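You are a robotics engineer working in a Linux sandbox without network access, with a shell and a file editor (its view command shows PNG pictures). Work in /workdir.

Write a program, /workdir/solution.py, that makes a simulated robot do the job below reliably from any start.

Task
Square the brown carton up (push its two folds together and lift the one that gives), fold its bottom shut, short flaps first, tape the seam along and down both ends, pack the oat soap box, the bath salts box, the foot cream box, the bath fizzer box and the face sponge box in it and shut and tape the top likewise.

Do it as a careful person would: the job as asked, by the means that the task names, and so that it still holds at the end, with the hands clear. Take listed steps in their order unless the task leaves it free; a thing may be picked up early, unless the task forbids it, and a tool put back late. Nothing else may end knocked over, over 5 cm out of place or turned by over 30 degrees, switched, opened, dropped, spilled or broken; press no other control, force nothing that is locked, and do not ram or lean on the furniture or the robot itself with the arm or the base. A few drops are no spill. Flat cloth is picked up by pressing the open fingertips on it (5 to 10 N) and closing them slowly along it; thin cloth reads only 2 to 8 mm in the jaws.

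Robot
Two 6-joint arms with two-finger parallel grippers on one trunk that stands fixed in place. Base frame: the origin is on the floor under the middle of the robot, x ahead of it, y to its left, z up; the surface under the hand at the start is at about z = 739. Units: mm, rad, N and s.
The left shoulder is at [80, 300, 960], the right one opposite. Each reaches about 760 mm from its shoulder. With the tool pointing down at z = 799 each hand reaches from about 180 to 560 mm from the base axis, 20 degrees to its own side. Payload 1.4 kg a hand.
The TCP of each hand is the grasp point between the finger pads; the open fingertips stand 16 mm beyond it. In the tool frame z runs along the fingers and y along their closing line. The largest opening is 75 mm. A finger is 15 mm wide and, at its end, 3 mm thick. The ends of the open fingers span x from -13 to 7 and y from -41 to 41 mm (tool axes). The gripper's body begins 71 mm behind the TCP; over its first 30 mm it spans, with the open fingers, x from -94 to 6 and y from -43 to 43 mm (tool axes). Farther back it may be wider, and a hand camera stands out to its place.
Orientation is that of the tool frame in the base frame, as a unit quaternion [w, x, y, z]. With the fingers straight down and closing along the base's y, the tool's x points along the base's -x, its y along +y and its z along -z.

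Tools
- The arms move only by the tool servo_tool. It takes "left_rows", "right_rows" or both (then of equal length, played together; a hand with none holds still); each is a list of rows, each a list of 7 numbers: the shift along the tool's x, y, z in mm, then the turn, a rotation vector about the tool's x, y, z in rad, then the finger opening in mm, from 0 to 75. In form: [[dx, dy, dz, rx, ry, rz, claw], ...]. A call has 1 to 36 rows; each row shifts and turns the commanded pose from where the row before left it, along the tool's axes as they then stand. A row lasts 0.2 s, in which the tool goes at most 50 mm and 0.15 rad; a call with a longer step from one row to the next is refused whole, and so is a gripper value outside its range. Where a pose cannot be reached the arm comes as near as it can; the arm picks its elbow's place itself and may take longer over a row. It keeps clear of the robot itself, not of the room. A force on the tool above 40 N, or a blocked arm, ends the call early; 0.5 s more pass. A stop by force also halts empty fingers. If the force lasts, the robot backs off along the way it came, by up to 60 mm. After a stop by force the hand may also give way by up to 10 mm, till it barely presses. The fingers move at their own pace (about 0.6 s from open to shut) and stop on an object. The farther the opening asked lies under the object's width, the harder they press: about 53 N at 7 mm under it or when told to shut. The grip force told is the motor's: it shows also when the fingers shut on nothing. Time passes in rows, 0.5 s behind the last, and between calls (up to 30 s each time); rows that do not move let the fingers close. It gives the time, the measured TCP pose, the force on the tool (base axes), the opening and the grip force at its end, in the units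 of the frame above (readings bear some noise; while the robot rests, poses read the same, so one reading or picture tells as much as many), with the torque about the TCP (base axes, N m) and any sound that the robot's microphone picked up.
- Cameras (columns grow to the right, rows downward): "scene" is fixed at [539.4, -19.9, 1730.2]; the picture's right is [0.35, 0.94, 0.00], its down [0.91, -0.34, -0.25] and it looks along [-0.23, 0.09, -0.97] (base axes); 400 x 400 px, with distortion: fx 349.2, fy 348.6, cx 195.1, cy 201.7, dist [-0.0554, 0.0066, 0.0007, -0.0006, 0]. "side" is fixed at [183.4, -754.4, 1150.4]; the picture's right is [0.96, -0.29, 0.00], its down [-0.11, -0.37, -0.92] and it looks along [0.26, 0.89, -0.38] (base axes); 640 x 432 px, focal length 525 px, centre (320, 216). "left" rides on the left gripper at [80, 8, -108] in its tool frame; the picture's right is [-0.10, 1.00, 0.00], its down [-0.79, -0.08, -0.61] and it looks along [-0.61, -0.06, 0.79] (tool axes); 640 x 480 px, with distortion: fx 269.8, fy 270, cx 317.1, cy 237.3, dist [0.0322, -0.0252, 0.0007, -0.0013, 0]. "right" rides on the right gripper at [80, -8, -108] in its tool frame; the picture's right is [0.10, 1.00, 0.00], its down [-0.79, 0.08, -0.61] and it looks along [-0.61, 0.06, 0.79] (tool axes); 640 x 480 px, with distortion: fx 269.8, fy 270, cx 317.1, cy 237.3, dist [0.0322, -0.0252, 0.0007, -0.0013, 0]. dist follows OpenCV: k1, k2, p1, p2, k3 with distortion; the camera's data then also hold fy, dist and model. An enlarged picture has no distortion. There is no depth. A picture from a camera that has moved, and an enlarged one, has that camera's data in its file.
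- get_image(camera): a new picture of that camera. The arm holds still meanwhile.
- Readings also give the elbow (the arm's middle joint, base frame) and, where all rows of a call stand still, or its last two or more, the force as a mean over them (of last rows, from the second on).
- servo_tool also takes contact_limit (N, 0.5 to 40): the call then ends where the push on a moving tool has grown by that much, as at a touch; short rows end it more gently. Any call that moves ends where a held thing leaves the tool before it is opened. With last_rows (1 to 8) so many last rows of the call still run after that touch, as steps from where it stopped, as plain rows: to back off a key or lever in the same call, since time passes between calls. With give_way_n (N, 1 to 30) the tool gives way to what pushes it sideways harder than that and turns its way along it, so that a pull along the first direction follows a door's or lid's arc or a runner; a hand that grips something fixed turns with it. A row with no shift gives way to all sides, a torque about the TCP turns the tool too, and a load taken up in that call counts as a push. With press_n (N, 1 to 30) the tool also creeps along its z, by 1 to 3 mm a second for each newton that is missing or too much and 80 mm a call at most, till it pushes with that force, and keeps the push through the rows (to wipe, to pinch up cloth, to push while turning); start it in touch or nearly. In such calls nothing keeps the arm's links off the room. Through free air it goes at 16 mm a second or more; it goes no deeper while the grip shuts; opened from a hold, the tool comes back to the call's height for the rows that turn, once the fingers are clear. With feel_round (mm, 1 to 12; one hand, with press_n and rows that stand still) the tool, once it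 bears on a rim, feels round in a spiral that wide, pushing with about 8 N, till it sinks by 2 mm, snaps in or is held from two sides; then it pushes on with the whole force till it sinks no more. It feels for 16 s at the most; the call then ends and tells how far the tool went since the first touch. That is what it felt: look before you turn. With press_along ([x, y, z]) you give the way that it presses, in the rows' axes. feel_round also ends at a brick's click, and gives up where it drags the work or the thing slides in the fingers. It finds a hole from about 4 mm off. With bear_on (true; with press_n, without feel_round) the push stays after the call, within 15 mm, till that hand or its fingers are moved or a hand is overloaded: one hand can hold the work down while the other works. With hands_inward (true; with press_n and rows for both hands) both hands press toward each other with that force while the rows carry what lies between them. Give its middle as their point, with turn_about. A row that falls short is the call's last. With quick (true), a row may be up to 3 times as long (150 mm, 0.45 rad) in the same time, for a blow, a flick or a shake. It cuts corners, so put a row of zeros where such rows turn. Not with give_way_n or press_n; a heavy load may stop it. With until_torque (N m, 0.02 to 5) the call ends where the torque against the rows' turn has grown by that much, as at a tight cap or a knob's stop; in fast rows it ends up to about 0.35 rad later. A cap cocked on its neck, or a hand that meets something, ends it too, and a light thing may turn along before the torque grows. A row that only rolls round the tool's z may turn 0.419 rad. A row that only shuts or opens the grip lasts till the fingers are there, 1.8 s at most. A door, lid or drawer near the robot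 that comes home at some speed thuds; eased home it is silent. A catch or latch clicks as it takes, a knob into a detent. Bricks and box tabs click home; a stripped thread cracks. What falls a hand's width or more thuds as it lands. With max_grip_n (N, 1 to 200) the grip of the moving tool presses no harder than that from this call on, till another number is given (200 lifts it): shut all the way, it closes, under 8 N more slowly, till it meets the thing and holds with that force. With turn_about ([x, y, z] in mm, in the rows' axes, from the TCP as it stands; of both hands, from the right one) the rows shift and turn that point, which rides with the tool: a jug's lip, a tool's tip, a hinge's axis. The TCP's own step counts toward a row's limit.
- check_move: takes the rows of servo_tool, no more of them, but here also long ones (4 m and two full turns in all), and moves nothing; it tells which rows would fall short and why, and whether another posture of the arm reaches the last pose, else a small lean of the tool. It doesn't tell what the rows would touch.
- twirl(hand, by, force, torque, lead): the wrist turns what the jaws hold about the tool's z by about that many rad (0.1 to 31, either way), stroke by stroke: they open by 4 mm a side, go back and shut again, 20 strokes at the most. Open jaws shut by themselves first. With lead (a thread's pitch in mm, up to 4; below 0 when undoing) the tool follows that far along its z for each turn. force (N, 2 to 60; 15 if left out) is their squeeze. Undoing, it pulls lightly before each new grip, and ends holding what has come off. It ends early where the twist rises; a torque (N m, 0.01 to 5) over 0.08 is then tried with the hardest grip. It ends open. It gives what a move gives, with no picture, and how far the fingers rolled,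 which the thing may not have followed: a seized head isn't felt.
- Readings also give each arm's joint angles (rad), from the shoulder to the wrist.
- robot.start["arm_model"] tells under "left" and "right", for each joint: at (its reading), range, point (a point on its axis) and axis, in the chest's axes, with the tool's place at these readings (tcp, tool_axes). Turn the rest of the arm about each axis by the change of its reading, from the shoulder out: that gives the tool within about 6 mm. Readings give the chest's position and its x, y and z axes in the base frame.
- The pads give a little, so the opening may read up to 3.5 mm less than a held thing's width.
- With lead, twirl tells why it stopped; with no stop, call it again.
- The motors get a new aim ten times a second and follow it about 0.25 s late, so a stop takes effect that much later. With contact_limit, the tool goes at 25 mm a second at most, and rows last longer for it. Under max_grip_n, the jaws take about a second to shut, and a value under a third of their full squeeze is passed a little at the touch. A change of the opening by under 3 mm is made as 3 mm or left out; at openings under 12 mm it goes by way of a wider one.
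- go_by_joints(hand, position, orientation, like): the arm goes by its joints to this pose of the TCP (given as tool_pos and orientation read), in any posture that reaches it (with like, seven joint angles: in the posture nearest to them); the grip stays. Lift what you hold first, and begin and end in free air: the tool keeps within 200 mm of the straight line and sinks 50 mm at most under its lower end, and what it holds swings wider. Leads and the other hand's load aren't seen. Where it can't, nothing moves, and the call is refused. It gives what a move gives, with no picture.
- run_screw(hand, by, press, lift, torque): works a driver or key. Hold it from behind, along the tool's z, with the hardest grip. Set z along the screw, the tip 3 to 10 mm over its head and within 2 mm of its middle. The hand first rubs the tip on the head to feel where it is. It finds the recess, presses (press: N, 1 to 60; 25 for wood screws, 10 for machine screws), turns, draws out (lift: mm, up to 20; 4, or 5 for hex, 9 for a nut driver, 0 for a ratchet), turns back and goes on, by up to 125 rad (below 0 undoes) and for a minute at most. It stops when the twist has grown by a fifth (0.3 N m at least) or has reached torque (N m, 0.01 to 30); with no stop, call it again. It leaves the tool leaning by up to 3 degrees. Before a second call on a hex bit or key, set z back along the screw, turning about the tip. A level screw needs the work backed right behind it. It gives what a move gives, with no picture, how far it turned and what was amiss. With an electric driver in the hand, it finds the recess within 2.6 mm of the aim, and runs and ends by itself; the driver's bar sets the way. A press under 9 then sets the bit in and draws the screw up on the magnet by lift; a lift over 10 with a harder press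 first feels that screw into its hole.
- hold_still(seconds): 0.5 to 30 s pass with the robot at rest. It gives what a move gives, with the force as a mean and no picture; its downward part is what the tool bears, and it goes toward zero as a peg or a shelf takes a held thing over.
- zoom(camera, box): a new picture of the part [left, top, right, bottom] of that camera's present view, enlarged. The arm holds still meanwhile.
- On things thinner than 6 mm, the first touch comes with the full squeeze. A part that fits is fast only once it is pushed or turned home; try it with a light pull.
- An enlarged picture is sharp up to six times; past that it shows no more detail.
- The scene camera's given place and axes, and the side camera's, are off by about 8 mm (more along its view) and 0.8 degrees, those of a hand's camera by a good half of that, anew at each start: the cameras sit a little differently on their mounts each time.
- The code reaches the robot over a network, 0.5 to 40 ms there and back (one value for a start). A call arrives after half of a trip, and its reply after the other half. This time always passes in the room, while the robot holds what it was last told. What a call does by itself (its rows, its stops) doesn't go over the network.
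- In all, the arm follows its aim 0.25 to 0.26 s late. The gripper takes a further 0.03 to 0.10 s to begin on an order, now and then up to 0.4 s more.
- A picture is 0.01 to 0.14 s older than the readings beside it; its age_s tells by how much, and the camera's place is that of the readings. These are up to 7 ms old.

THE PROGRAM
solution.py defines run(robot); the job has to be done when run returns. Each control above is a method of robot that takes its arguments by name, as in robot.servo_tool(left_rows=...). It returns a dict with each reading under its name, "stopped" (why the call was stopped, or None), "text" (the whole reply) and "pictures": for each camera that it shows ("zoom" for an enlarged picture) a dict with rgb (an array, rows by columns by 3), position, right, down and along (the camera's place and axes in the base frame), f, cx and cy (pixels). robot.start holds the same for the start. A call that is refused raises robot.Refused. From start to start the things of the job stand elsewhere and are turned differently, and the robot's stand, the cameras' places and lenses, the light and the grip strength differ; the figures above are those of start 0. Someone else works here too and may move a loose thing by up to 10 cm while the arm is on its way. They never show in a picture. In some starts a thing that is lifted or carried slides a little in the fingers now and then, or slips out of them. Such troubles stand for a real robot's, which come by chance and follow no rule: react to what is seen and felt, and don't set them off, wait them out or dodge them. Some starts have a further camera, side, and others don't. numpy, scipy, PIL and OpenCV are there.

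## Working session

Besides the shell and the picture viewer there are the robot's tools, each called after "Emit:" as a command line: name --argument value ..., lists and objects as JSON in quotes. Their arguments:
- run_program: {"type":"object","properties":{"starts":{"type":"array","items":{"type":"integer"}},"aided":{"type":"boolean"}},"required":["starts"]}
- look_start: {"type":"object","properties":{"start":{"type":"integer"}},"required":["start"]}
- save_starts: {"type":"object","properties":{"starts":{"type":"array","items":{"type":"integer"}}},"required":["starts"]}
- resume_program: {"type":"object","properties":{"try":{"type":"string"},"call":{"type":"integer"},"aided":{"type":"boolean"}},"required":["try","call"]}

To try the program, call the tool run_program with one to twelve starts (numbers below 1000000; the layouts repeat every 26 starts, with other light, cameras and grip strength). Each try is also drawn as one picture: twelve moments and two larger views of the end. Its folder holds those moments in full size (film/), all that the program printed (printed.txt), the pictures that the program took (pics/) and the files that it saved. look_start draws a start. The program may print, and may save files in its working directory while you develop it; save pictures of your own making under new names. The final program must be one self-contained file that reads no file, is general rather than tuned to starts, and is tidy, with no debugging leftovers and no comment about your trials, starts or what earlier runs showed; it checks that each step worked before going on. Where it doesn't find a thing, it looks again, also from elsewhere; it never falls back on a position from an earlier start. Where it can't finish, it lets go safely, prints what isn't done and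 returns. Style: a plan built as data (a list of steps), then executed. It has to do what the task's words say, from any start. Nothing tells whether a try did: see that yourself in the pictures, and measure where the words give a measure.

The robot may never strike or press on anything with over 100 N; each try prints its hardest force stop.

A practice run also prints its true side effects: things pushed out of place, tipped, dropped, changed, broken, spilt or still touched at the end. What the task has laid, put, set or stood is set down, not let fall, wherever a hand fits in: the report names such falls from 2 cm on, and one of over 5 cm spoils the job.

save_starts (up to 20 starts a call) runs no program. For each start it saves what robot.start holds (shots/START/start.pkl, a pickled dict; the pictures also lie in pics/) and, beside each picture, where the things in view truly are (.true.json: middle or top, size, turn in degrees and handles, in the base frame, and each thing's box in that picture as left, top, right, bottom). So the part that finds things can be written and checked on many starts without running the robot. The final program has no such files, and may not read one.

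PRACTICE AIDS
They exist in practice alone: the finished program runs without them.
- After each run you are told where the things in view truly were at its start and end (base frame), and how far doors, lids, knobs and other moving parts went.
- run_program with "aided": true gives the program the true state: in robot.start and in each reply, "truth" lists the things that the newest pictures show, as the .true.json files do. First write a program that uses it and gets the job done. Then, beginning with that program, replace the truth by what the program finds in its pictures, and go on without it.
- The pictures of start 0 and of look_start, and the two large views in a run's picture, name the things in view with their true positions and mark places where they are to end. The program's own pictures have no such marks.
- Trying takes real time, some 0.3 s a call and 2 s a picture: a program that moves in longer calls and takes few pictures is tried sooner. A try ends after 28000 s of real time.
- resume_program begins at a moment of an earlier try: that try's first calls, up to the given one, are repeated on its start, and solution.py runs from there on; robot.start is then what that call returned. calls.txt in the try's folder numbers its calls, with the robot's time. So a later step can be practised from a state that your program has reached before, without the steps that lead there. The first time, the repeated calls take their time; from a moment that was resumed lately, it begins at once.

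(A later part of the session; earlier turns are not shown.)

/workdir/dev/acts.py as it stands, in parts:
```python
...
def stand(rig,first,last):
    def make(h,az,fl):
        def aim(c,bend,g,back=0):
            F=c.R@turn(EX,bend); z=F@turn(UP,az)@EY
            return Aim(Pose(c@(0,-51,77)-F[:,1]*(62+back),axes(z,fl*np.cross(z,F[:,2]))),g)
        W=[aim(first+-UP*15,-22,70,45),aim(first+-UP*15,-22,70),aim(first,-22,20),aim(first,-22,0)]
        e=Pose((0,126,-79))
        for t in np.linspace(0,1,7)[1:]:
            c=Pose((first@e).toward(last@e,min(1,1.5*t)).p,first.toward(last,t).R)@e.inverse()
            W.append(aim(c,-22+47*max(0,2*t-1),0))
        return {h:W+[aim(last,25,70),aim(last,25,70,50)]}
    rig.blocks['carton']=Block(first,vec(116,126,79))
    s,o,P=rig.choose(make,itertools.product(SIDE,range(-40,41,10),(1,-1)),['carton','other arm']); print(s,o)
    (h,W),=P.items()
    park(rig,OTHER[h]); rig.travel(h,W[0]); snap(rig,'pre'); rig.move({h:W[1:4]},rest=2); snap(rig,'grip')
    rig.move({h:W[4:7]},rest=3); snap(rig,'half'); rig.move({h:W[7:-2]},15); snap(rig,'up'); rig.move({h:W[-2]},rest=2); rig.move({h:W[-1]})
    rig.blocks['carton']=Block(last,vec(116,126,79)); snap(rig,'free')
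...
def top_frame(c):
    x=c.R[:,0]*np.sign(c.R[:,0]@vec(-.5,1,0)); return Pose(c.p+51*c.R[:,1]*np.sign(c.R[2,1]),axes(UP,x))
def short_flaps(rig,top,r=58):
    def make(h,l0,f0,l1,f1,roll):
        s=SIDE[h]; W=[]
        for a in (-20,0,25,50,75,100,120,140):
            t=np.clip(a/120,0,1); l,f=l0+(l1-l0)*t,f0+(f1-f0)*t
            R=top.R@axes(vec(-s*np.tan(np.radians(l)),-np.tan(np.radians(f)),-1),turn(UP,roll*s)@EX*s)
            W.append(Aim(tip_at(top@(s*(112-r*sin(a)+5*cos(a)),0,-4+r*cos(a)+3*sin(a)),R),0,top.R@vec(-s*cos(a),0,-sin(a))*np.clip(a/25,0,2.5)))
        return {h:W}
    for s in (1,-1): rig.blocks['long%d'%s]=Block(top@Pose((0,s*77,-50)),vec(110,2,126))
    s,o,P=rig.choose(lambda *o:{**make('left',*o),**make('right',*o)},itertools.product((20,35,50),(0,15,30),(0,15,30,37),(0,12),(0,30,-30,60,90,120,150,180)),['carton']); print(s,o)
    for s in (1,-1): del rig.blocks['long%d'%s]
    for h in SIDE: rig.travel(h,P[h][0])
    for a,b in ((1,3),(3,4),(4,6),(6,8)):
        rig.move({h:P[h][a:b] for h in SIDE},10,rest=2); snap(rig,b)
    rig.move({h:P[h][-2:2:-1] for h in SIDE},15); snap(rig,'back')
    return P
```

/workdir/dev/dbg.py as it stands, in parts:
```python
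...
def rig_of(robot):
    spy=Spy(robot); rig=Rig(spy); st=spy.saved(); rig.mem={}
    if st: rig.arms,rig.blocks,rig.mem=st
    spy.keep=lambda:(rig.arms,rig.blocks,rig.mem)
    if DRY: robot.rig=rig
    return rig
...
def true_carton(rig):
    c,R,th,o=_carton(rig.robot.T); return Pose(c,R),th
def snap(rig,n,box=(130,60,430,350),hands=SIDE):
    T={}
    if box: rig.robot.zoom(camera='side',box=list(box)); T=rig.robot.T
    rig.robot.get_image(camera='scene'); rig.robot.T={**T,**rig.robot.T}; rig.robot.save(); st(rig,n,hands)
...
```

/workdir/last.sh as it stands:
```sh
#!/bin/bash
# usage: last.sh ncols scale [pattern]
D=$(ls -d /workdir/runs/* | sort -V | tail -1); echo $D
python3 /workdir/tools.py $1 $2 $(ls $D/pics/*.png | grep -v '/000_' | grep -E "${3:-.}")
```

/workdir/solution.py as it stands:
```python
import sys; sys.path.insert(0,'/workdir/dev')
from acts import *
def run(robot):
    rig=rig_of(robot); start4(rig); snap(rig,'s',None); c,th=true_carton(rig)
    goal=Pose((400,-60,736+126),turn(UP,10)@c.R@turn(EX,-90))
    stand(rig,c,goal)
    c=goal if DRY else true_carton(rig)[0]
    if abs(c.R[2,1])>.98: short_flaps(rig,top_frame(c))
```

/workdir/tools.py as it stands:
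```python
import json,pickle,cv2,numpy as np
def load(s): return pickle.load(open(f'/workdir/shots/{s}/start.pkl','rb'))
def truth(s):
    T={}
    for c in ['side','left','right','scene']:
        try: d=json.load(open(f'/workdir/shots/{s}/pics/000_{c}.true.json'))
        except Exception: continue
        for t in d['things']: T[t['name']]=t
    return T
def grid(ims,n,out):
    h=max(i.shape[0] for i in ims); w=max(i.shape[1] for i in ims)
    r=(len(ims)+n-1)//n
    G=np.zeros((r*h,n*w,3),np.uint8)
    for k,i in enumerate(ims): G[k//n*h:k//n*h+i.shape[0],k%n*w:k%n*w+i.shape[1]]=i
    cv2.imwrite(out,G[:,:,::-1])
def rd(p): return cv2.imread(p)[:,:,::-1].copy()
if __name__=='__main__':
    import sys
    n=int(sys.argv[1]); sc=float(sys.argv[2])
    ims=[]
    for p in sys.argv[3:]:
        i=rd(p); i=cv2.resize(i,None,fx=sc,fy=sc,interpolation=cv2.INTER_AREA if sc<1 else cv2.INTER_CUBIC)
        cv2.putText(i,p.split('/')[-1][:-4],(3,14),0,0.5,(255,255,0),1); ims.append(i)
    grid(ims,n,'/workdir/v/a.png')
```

Emit:
resume_program --try "026_start4" --call 42 --aided true

```text
start 4: the program crashed; ended at 77 s after 30 calls; force stops 1, the hardest at 42 N; side effects: parcel left bottom is still touched; parcel right bottom is still touched; picture: runs/032_start4/film.png
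truly, at the start (base frame, mm): brown carton middle [420.0, -104.0, 738.0], turned -93.0 degrees; oat soap box middle [530.0, 124.0, 759.0], turned 3.0 degrees; brown carton inside top [375.0, -101.0, 815.0], turned -93.0 degrees; bath salts box middle [524.0, 213.0, 762.0], turned 8.0 degrees; foot cream box middle [625.0, 177.0, 759.0], turned -83.0 degrees; bath fizzer box middle [709.0, 139.0, 763.0], turned -89.0 degrees; face sponge box middle [699.0, 228.0, 758.0], turned -80.0 degrees; brown carton left bottom flap middle [337.0, -64.0, 745.0], turned to 0.0 degrees (shut 90.0, open 0.0); brown carton front bottom flap middle [331.0, -99.0, 738.0], turned to 0.0 degrees (shut 90.0, open 0.0); brown carton left wall middle [422.0, -69.0, 745.0], turned to 2.0 degrees (shut 90.0, open 0.0); brown carton back bottom flap middle [322.0, -248.0, 747.0], turned to 0.0 degrees (shut 90.0, open 0.0); brown carton back wall middle [411.0, -254.0, 747.0], turned to 178.0 degrees (shut 90.0, open 0.0); brown carton right bottom flap middle [324.0, -283.0, 741.0], turned to -0.0 degrees (shut 90.0, open 0.0); brown carton left top flap middle [507.0, -74.0, 745.0], turned to 0.0 degrees (shut 90.0, open 0.0); brown carton front top flap middle [508.0, -109.0, 738.0], turned to 0.0 degrees (shut 90.0, open 0.0); brown carton right wall middle [409.0, -289.0, 741.0], turned to 2.0 degrees (shut 90.0, open 0.0)
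truly, at the end (base frame, mm): brown carton middle [339.0, -46.0, 863.0], turned -81.0 degrees; oat soap box middle [530.0, 124.0, 759.0], turned 3.0 degrees; brown carton inside top [415.0, -34.0, 907.0], turned -81.0 degrees; bath salts box middle [524.0, 213.0, 762.0], turned 8.0 degrees; foot cream box middle [625.0, 177.0, 759.0], turned -83.0 degrees; bath fizzer box middle [709.0, 139.0, 763.0], turned -89.0 degrees; face sponge box middle [699.0, 228.0, 758.0], turned -80.0 degrees; brown carton left bottom flap middle [399.0, 59.0, 948.0], turned to 1.2 degrees (shut 90.0, open 0.0); brown carton right bottom flap middle [432.0, -160.0, 948.0], turned to 1.0 degrees (shut 90.0, open 0.0); brown carton left wall middle [399.0, 60.0, 863.0], turned to 77.4 degrees (shut 90.0, open 0.0); brown carton right wall middle [432.0, -161.0, 863.0], turned to 77.4 degrees (shut 90.0, open 0.0); brown carton front bottom flap middle [339.0, -46.0, 952.0], turned to 0.0 degrees (shut 90.0, open 0.0); brown carton back bottom flap middle [488.0, -56.0, 951.0], turned to 7.1 degrees (shut 90.0, open 0.0); brown carton back wall middle [492.0, -55.0, 863.0], turned to 102.6 degrees (shut 90.0, open 0.0); brown carton left top flap middle [399.0, 60.0, 778.0], turned to -0.4 degrees (shut 90.0, open 0.0); brown carton right top flap middle [432.0, -162.0, 778.0], turned to -1.5 degrees (shut 90.0, open 0.0)
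truly, parts that move: brown carton left bottom flap turns from 90 (shut) to 0 (open) degrees: 0 at the start, 0 to 3.2 on the way, 1.2 at the end; brown carton front bottom flap turns from 90 (shut) to 0 (open) degrees: 0 at the start, 0 to 0 on the way, 0 at the end; brown carton left wall turns from 90 (shut) to 0 (open) degrees: 2 at the start, 2 to 85.2 on the way, 77.4 at the end; brown carton back bottom flap turns from 90 (shut) to 0 (open) degrees: 0 at the start, -14.8 to 24.2 on the way, 7.1 at the end; brown carton back wall turns from 90 (shut) to 0 (open) degrees: 178 at the start, 94.8 to 178 on the way, 102.6 at the end; brown carton right bottom flap turns from 90 (shut) to 0 (open) degrees: -0 at the start, -0.2 to 1.2 on the way, 1 at the end; brown carton left top flap turns from 90 (shut) to 0 (open) degrees: 0 at the start, -0.4 to 0 on the way, -0.4 at the end; brown carton front top flap turns from 90 (shut) to 0 (open) degrees: 0 at the start, 0 to 0 on the way, 0 at the end
no saved state
s L e[0 0 0] F[ 0 -1 -1] w0 R e[0 0 0] F[-2  1  0] w0 c[435 -94 815] u-99 w0 th85 
0.29314322261165127 ('right', 10, 1)
pre L e[ 1 -1 -1] F[-1  0  0] w0 R e[-1 -1  2] F[0 1 0] w70 c[435 -94 815] u-99 w0 th85 
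grip L e[ 1 -1 -1] F[0 0 0] w0 R e[ 1 -4  6] F[0 0 1] w3 c[437 -94 818] u-101 w-3 th81 kb-15
half L e[ 1 -1 -1] F[0 0 0] w0 R e[0 0 2] F[-1 -2 -1] w2 c[325 -53 886] u-96 w-62 th81 kb-3
up L e[ 1 -1 -1] F[ 1 -1  1] w0 R e[-3 -3  9] F[-2 -2  1] w3 c[397 -56 864] u-90 w-89 th83 kb24
free L e[ 1 -1 -1] F[0 0 0] w0 R e[0 0 0] F[-1 -2 -1] w70 c[375 -55 863] u-88 w-89 th82 kb7
0.4562060530711387 (35, 15, 37, 0, 0)
3 L e[ 1 19  2] F[-3  8  3] w0 R e[  2 -19   3] F[-2 -7  2] w0 c[390 -53 863] u-82 w-89 th79 kb7 lb3 rb1
4 L e[ 9 41 14] F[-3 16 12] w0 R e[ 13 -39  16] F[ -2 -14  11] w0 c[399 -52 862] u-82 w-89 th79 kb7 lb3 rb1
6 L e[23 58 51] F[-8 23 28] w0 R e[ 28 -53  55] F[-10 -20  29] w0 c[413 -50 860] u-82 w-89 th78 kb7 lb3 rb1 rt-1
  >> stopped in row 3 (left hand): the force on the tool passed its limit at 42 N (the readings are from after the stop); the commanded pose is now the measured one
Traceback (most recent call last):
  File "solution.py", line 8, in run
    if abs(c.R[2,1])>.98: short_flaps(rig,top_frame(c))
                          ~~~~~~~~~~~^^^^^^^^^^^^^^^^^^
  File "/workdir/dev/acts.py", line 40, in short_flaps
    rig.move({h:P[h][a:b] for h in SIDE},10,rest=2); snap(rig,b)
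    ~~~~~~~~^^^^^^^^^^^^^^^^^^^^^^^^^^^^^^^^^^^^^^^
  File "/workdir/src/b_motion.py", line 83, in move
    self.play(steps + steps[-1:] * rest)
    ~~~~~~~~~^^^^^^^^^^^^^^^^^^^^^^^^^^^
  File "/workdir/src/b_motion.py", line 105, in play
    raise Failed("a move was stopped: %s" % self.reading["stopped"])
a_geometry.Failed: a move was stopped: stopped in row 3 (left hand): the force on the tool passed its limit at 42 N (the readings are from after the stop); the commanded pose is now the measured one
```

```bash
cd /workdir && ./last.sh 5 0.5 'zoom'; tail -1 runs/032_start4/calls.txt
```

```text
/workdir/runs/032_start4
72 77.3 s servo_tool
```

View /workdir/v/a.png

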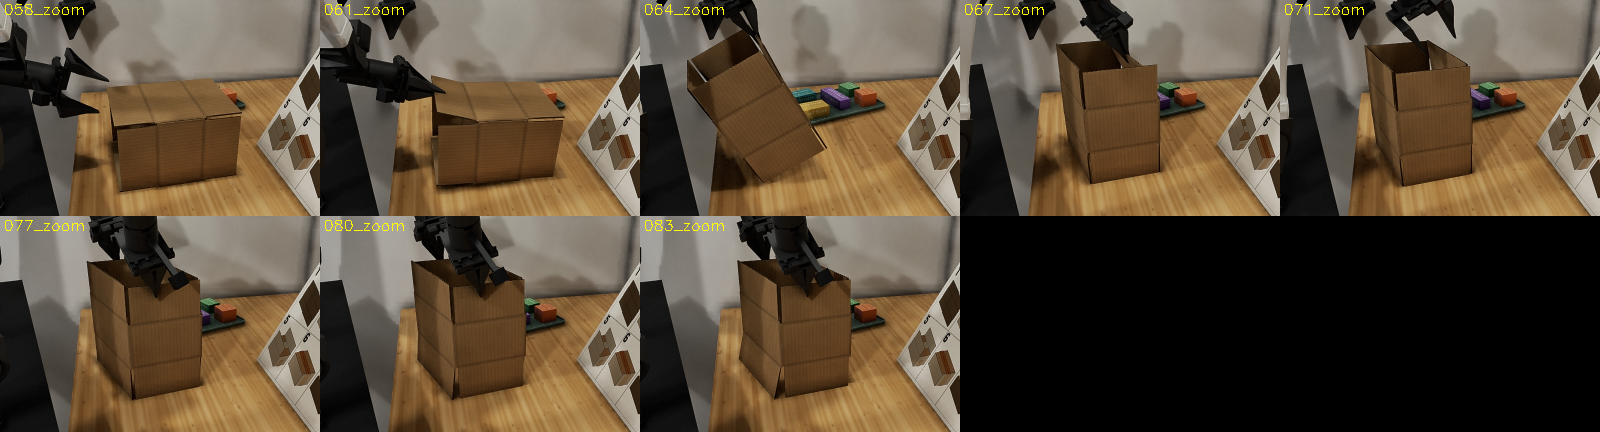

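```bash
cd /workdir
sed -i 's/-22+47\*max(0,2\*t-1)/-22+19*max(0,2*t-1)/; s/aim(last,25,70),aim(last,25,70,50)/aim(last,-3,40),aim(last,-3,40,50)/; s/range(-40,41,10)/range(-50,51,10)/' dev/acts.py && sed -i 's/Pose((400,-60,736+126)/Pose((385,-60,736+126)/' solution.py && python3 dev/dry2.py 4 26 42
```

```text
0.017381367035551792 ('right', 40, 1)
0.4562060530711384 (35, 15, 37, 0, 0)
dry ok: cpu 1.6 robot 37 s
```

```bash
cd /workdir && sed -i "s/10,rest=2); snap(rig,b)/10,rest=2); snap(rig,b)\n        if norm(rig.force('left'))>14: break/" dev/acts.py && python3 dev/dry2.py 4 26 42 | tail -1
```

```text
dry ok: cpu 1.6 robot 37 s
```

Emit:
resume_program --try "026_start4" --call 42 --aided true

```text
start 4: the program ran to its end; ended at 83 s after 36 calls; force stops 0; side effects: parcel front bottom is still touched; picture: runs/033_start4/film.png
truly, at the start (base frame, mm): brown carton middle [420.0, -104.0, 738.0], turned -93.0 degrees; oat soap box middle [530.0, 124.0, 759.0], turned 3.0 degrees; brown carton inside top [375.0, -101.0, 815.0], turned -93.0 degrees; bath salts box middle [524.0, 213.0, 762.0], turned 8.0 degrees; foot cream box middle [625.0, 177.0, 759.0], turned -83.0 degrees; bath fizzer box middle [709.0, 139.0, 763.0], turned -89.0 degrees; face sponge box middle [699.0, 228.0, 758.0], turned -80.0 degrees; brown carton left bottom flap middle [337.0, -64.0, 745.0], turned to 0.0 degrees (shut 90.0, open 0.0); brown carton front bottom flap middle [331.0, -99.0, 738.0], turned to 0.0 degrees (shut 90.0, open 0.0); brown carton left wall middle [422.0, -69.0, 745.0], turned to 2.0 degrees (shut 90.0, open 0.0); brown carton back bottom flap middle [322.0, -248.0, 747.0], turned to 0.0 degrees (shut 90.0, open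 0.0); brown carton back wall middle [411.0, -254.0, 747.0], turned to 178.0 degrees (shut 90.0, open 0.0); brown carton right bottom flap middle [324.0, -283.0, 741.0], turned to -0.0 degrees (shut 90.0, open 0.0); brown carton left top flap middle [507.0, -74.0, 745.0], turned to 0.0 degrees (shut 90.0, open 0.0); brown carton front top flap middle [508.0, -109.0, 738.0], turned to 0.0 degrees (shut 90.0, open 0.0); brown carton right wall middle [409.0, -289.0, 741.0], turned to 2.0 degrees (shut 90.0, open 0.0)
truly, at the end (base frame, mm): brown carton middle [351.0, -124.0, 873.0], turned -2.0 degrees; oat soap box middle [530.0, 124.0, 759.0], turned 3.0 degrees; brown carton inside top [354.0, -43.0, 910.0], turned -2.0 degrees; bath salts box middle [524.0, 213.0, 762.0], turned 8.0 degrees; foot cream box middle [625.0, 177.0, 759.0], turned -83.0 degrees; bath fizzer box middle [709.0, 139.0, 763.0], turned -89.0 degrees; face sponge box middle [699.0, 228.0, 758.0], turned -80.0 degrees; brown carton front bottom flap middle [351.0, -115.0, 961.0], turned to 1.1 degrees (shut 90.0, open 0.0); brown carton back bottom flap middle [457.0, -6.0, 951.0], turned to -0.4 degrees (shut 90.0, open 0.0); brown carton left bottom flap middle [293.0, -56.0, 952.0], turned to 0.4 degrees (shut 90.0, open 0.0); brown carton back wall middle [456.0, -14.0, 863.0], turned to 132.4 degrees (shut 90.0, open 0.0); brown carton left wall middle [292.0, -63.0, 867.0], turned to 47.6 degrees (shut 90.0, open 0.0); brown carton right bottom flap middle [514.0, -66.0, 952.0], turned to 1.3 degrees (shut 90.0, open 0.0); brown carton front top flap middle [350.0, -132.0, 784.0], turned to -0.5 degrees (shut 90.0, open 0.0); brown carton right wall middle [515.0, -74.0, 868.0],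 turned to 47.6 degrees (shut 90.0, open 0.0); brown carton back top flap middle [456.0, -21.0, 774.0], turned to 0.2 degrees (shut 90.0, open 0.0)
truly, parts that move: brown carton left bottom flap turns from 90 (shut) to 0 (open) degrees: 0 at the start, 0 to 8.7 on the way, 0.4 at the end; brown carton front bottom flap turns from 90 (shut) to 0 (open) degrees: 0 at the start, -5.4 to 1.1 on the way, 1.1 at the end; brown carton left wall turns from 90 (shut) to 0 (open) degrees: 2 at the start, 2 to 85.2 on the way, 47.6 at the end; brown carton back bottom flap turns from 90 (shut) to 0 (open) degrees: 0 at the start, -14.3 to 0 on the way, -0.4 at the end; brown carton back wall turns from 90 (shut) to 0 (open) degrees: 178 at the start, 94.8 to 178 on the way, 132.4 at the end; brown carton right bottom flap turns from 90 (shut) to 0 (open) degrees: -0 at the start, -0 to 5 on the way, 1.3 at the end; brown carton left top flap turns from 90 (shut) to 0 (open) degrees: 0 at the start, 0 to 0 on the way, 0 at the end; brown carton front top flap turns from 90 (shut) to 0 (open) degrees: 0 at the start, -0.5 to 1 on the way, -0.5 at the end
s L e[0 0 0] F[ 0 -1 -1] w0 R e[0 0 0] F[-2  1  0] w0 c[435 -94 815] u-99 w0 th85 
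0.014934150444576064 ('right', 40, 1)
pre L e[ 1 -1 -1] F[ 0 -1  0] w0 R e[ 0 -1  1] F[0 0 0] w70 c[435 -94 815] u-99 w0 th85 
grip L e[ 1 -1 -1] F[0 0 0] w0 R e[1 0 9] F[ 0 -1  0] w3 c[434 -93 819] u-99 w-4 th84 kb-14
half L e[ 1 -1 -1] F[0 0 0] w0 R e[-1  0  3] F[-1 -1 -1] w2 c[309 -59 887] u-95 w-62 th83 kb-3
up L e[ 1 -1 -1] F[0 0 0] w0 R e[-4  1  7] F[-4 -2 -1] w2 c[379 -54 865] u-89 w-89 th82 kb-2
free L e[ 1 -1 -1] F[1 0 0] w0 R e[-4  1  7] F[-4 -1 -2] w40 c[378 -55 863] u-90 w-89 th82 kb-2
0.4562060530711379 (35, 15, 37, 0, 0)
3 L e[ 0  5 -1] F[0 2 0] w0 R e[-4 -5 -1] F[-1 -2 -1] w0 c[401 -55 863] u-71 w-89 th63 kb-2 fb-1 lb8 rb5
4 L e[ 0  7 10] F[-2  6  4] w0 R e[  8 -11   9] F[ 0 -6  5] w0 c[407 -68 863] u-68 w-89 th37 kb-2 fb-5 lb9 rb4
6 L e[-3  6  3] F[-1  3  4] w0 R e[ 2 -8  4] F[ 0 -2  3] w0 c[376 -57 863] u-48 w-90 th17 kb-3 fb-3 lb4 rb4
8 L e[-1  9 -2] F[0 0 2] w0 R e[ -1 -10  -2] F[ 0 -1  1] w0 c[381 -54 863] u-38 w-89 th20 kb-2 lb2 rb2
back L e[-1 -2 -5] F[ 1 -1  1] w0 R e[-4  2 -3] F[0 0 0] w0 c[403 -69 868] u-1 w-84 th47 fb1 rb1
```

```bash
cd /workdir && ./last.sh 5 0.5 'zoom'; tail -1 runs/033_start4/calls.txt
```

```text
/workdir/runs/033_start4
78 82.9 s get_image
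```

View /workdir/v/a.png

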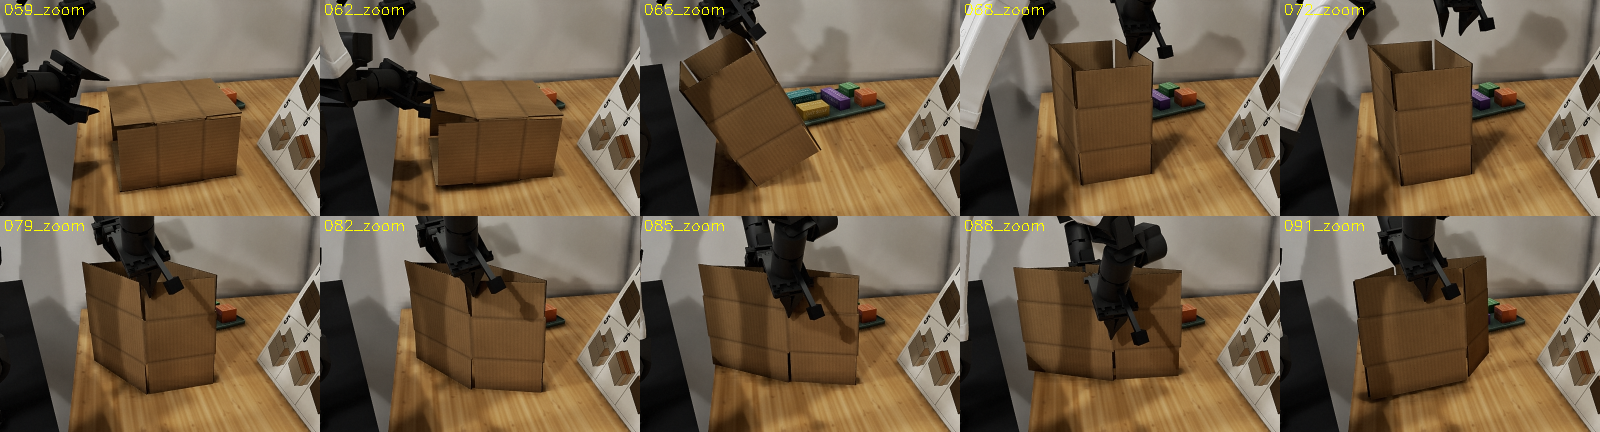

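```bash
cd /workdir && awk '{printf "%s:%s ",$1,$4}' runs/033_start4/calls.txt | cut -c700-; sed -i 's/+3\*sin(a)),R),0,top.R/+3*sin(a)),R),70,top.R/; s/(20,35,50),(0,15,30),(0,15,30,37),(0,12),(0,30,-30,60,90,120,150,180)/(20,35,45),(0,10,20),(30,37),(0,),(0,)/; s/((1,3),(3,4),(4,6),(6,8))/((1,3),(3,4),(4,5),(5,6),(6,7),(7,8))/; s/>14: break/>14 or (not DRY and true_carton(rig)[1]<65): break/' dev/acts.py && cat > solution.py <<'EOF'
import sys; sys.path.insert(0,'/workdir/dev')
from acts import *
def run(robot):
    rig=rig_of(robot); snap(rig,'s',None); c,th=true_carton(rig)
    short_flaps(rig,top_frame(c))
EOF
python3 dev/dry2.py 4 33 60
```

```text
image 55:servo_tool 56:zoom 57:get_image 58:servo_tool 59:servo_tool 60:zoom 61:get_image 62:servo_tool 63:servo_tool 64:servo_tool 65:zoom 66:get_image 67:servo_tool 68:zoom 69:get_image 70:servo_tool 71:zoom 72:get_image 73:servo_tool 74:zoom 75:get_image 76:servo_tool 77:zoom 78:get_image 
0.27899232506710275 (45, 0, 30, 0, 0)
dry ok: cpu 0.3 robot 18 s
```

```bash
cd /workdir && cat solution.py && cat dev/acts.py dev/dbg.py
```

```text
import sys; sys.path.insert(0,'/workdir/dev')
from acts import *
def run(robot):
    rig=rig_of(robot); snap(rig,'s',None); c,th=true_carton(rig)
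    short_flaps(rig,top_frame(c))
from dbg import *
DOWN=axes(-UP,-EX)
def park(rig,h): rig.travel(h,Aim(Pose((300,330*SIDE[h],960),turn(EY,-15)@DOWN),0))
def stand(rig,first,last):
    def make(h,az,fl):
        def aim(c,bend,g,back=0):
            F=c.R@turn(EX,bend); z=F@turn(UP,az)@EY
            return Aim(Pose(c@(0,-51,77)-F[:,1]*(62+back),axes(z,fl*np.cross(z,F[:,2]))),g)
        W=[aim(first+-UP*15,-22,70,45),aim(first+-UP*15,-22,70),aim(first,-22,20),aim(first,-22,0)]
        e=Pose((0,126,-79))
        for t in np.linspace(0,1,7)[1:]:
            c=Pose((first@e).toward(last@e,min(1,1.5*t)).p,first.toward(last,t).R)@e.inverse()
            W.append(aim(c,-22+19*max(0,2*t-1),0))
        return {h:W+[aim(last,-3,40),aim(last,-3,40,50)]}
    rig.blocks['carton']=Block(first,vec(116,126,79))
    s,o,P=rig.choose(make,itertools.product(SIDE,range(-50,51,10),(1,-1)),['carton','other arm']); print(s,o)
    (h,W),=P.items()
    park(rig,OTHER[h]); rig.travel(h,W[0]); snap(rig,'pre'); rig.move({h:W[1:4]},rest=2); snap(rig,'grip')
    rig.move({h:W[4:7]},rest=3); snap(rig,'half'); rig.move({h:W[7:-2]},15); snap(rig,'up'); rig.move({h:W[-2]},rest=2); rig.move({h:W[-1]})
    rig.blocks['carton']=Block(last,vec(116,126,79)); snap(rig,'free')
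def start4(rig):
    rig.blocks['table']=Block(Pose((900,0,686)),vec(750,1200,50))
    rig.blocks['gifts']=Block(Pose((620,175,760)),vec(145,100,24)); rig.blocks['board']=Block(Pose((720,-200,850)),vec(60,200,120))
    rig.blocks['gun']=Block(Pose((450,-540,770)),vec(170,85,34))
def top_frame(c):
    x=c.R[:,0]*np.sign(c.R[:,0]@vec(-.5,1,0)); return Pose(c.p+51*c.R[:,1]*np.sign(c.R[2,1]),axes(UP,x))
def short_flaps(rig,top,r=58):
    def make(h,l0,f0,l1,f1,roll):
        s=SIDE[h]; W=[]
        for a in (-20,0,25,50,75,100,120,140):
            t=np.clip(a/120,0,1); l,f=l0+(l1-l0)*t,f0+(f1-f0)*t
            R=top.R@axes(vec(-s*np.tan(np.radians(l)),-np.tan(np.radians(f)),-1),turn(UP,roll*s)@EX*s)
            W.append(Aim(tip_at(top@(s*(112-r*sin(a)+5*cos(a)),0,-4+r*cos(a)+3*sin(a)),R),70,top.R@vec(-s*cos(a),0,-sin(a))*np.clip(a/25,0,2.5)))
        return {h:W}
    for s in (1,-1): rig.blocks['long%d'%s]=Block(top@Pose((0,s*77,-50)),vec(110,2,126))
    s,o,P=rig.choose(lambda *o:{**make('left',*o),**make('right',*o)},itertools.product((20,35,45),(0,10,20),(30,37),(0,),(0,)),['carton']); print(s,o)
    for s in (1,-1): del rig.blocks['long%d'%s]
    for h in SIDE: rig.travel(h,P[h][0])
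    for a,b in ((1,3),(3,4),(4,5),(5,6),(6,7),(7,8)):
        rig.move({h:P[h][a:b] for h in SIDE},10,rest=2); snap(rig,b)
        if norm(rig.force('left'))>14 or (not DRY and true_carton(rig)[1]<65): break
    rig.move({h:P[h][-2:2:-1] for h in SIDE},15); snap(rig,'back')
    return P
import sys,os,glob,pickle,time; sys.path[:0]=['/workdir/src','/workdir/dev']
from b_motion import *
from lib import carton as _carton, proj as _proj, cams
np.set_printoptions(precision=1,suppress=True,linewidth=170)
DRY=bool(os.environ.get('DRY'))
class Spy:
    """wraps the robot: keeps truth, reports odd texts, saves state for resuming"""
    def __init__(s,robot):
        s._r=robot; s.Refused=robot.Refused; s.T={}; s.keep=None; s.log={}; s.start=robot.start
        if 'left_tool_pos' not in s.start: s.start=robot.hold_still(seconds=.5)
        s._note(s.start); s.last=s.start
    def _note(s,r):
        if 'truth' in r: s.T={t['name'].replace('brown carton ',''):t for t in r['truth']}
    @staticmethod
    def key(r): return (r['clock'],*r['left_tool_pos'],*r['right_tool_pos'])
    def saved(s):
        if DRY: return s._r.saved
        key=s.key(s.start)
        if key[0]<1: return None
        for f in sorted(glob.glob('/workdir/runs/*/state2.pkl'))[::-1]:
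            D=pickle.load(open(f,'rb')); K=[k for k in D if -.01<=key[0]-k[0]<3 and np.abs(np.array(k[1:])-key[1:]).max()<1.5]
            if K: return pickle.loads(D[max(K)][0])
        print('no saved state')
    def save(s):
        if s.keep and not DRY: s.log[s.key(s.last)]=(pickle.dumps(s.keep()),s.T); pickle.dump(s.log,open('state2.pkl','wb'))
    def __getattr__(s,n):
        f=getattr(s._r,n)
        def g(**k):
            r=f(**k); s._note(r)
            if 'left_tool_pos' in r: s.last=r
            if n=='servo_tool':
                for l in r['text'].split('\n'):
                    if l and not l.startswith(('left_','right_','clock','chest')) and 'joints allow' not in l and 'stops so far' not in l: print('  >>',l[:250])
            s.save(); return r
        return g
def rig_of(robot):
    spy=Spy(robot); rig=Rig(spy); st=spy.saved(); rig.mem={}
    if st: rig.arms,rig.blocks,rig.mem=st
    spy.keep=lambda:(rig.arms,rig.blocks,rig.mem)
    if DRY: robot.rig=rig
    return rig
def st(rig,n='',hands=SIDE):
    if DRY: return
    T=rig.robot.T; o=[n]
    for h in hands: o.append('%s e%s F%s w%.0f'%(h[0].upper(),np.round(rig.pose(h)@rig.arms[h].load.contact-rig.arms[h].aim.pose@rig.arms[h].load.contact).astype(int),np.round(rig.force(h)).astype(int),rig.width(h)))
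    try:
        c,th=true_carton(rig); o.append('c%s u%d w%d th%d'%(np.round(c.p).astype(int),heading(c.R[:,0]),np.degrees(np.arcsin(c.R[2,1])),th))
    except Exception: pass
    o.append(' '.join('%s%d'%(''.join(x[0] for x in k.replace('back','kack').split()[:2]),round(T[k]['now'])) for k in sorted(T,key=lambda k:k.split()[::-1]) if 'flap' in k and abs(T[k]['now'])>1))
    print(*o,flush=True)
def true_carton(rig):
    c,R,th,o=_carton(rig.robot.T); return Pose(c,R),th
def snap(rig,n,box=(130,60,430,350),hands=SIDE):
    T={}
    if box: rig.robot.zoom(camera='side',box=list(box)); T=rig.robot.T
    rig.robot.get_image(camera='scene'); rig.robot.T={**T,**rig.robot.T}; rig.robot.save(); st(rig,n,hands)
def true_blocks(rig,T,table):
    rig.blocks['table']=Block(Pose((900,0,table-50)),vec(750,1200,50))
    for k,t in T.items():
        if 'size' in t and 'centre' in t and 'carton' not in k: rig.blocks[k]=Block(Pose(t['centre'],turn(UP,t['yaw'])),np.array(t['size'])/2)
```

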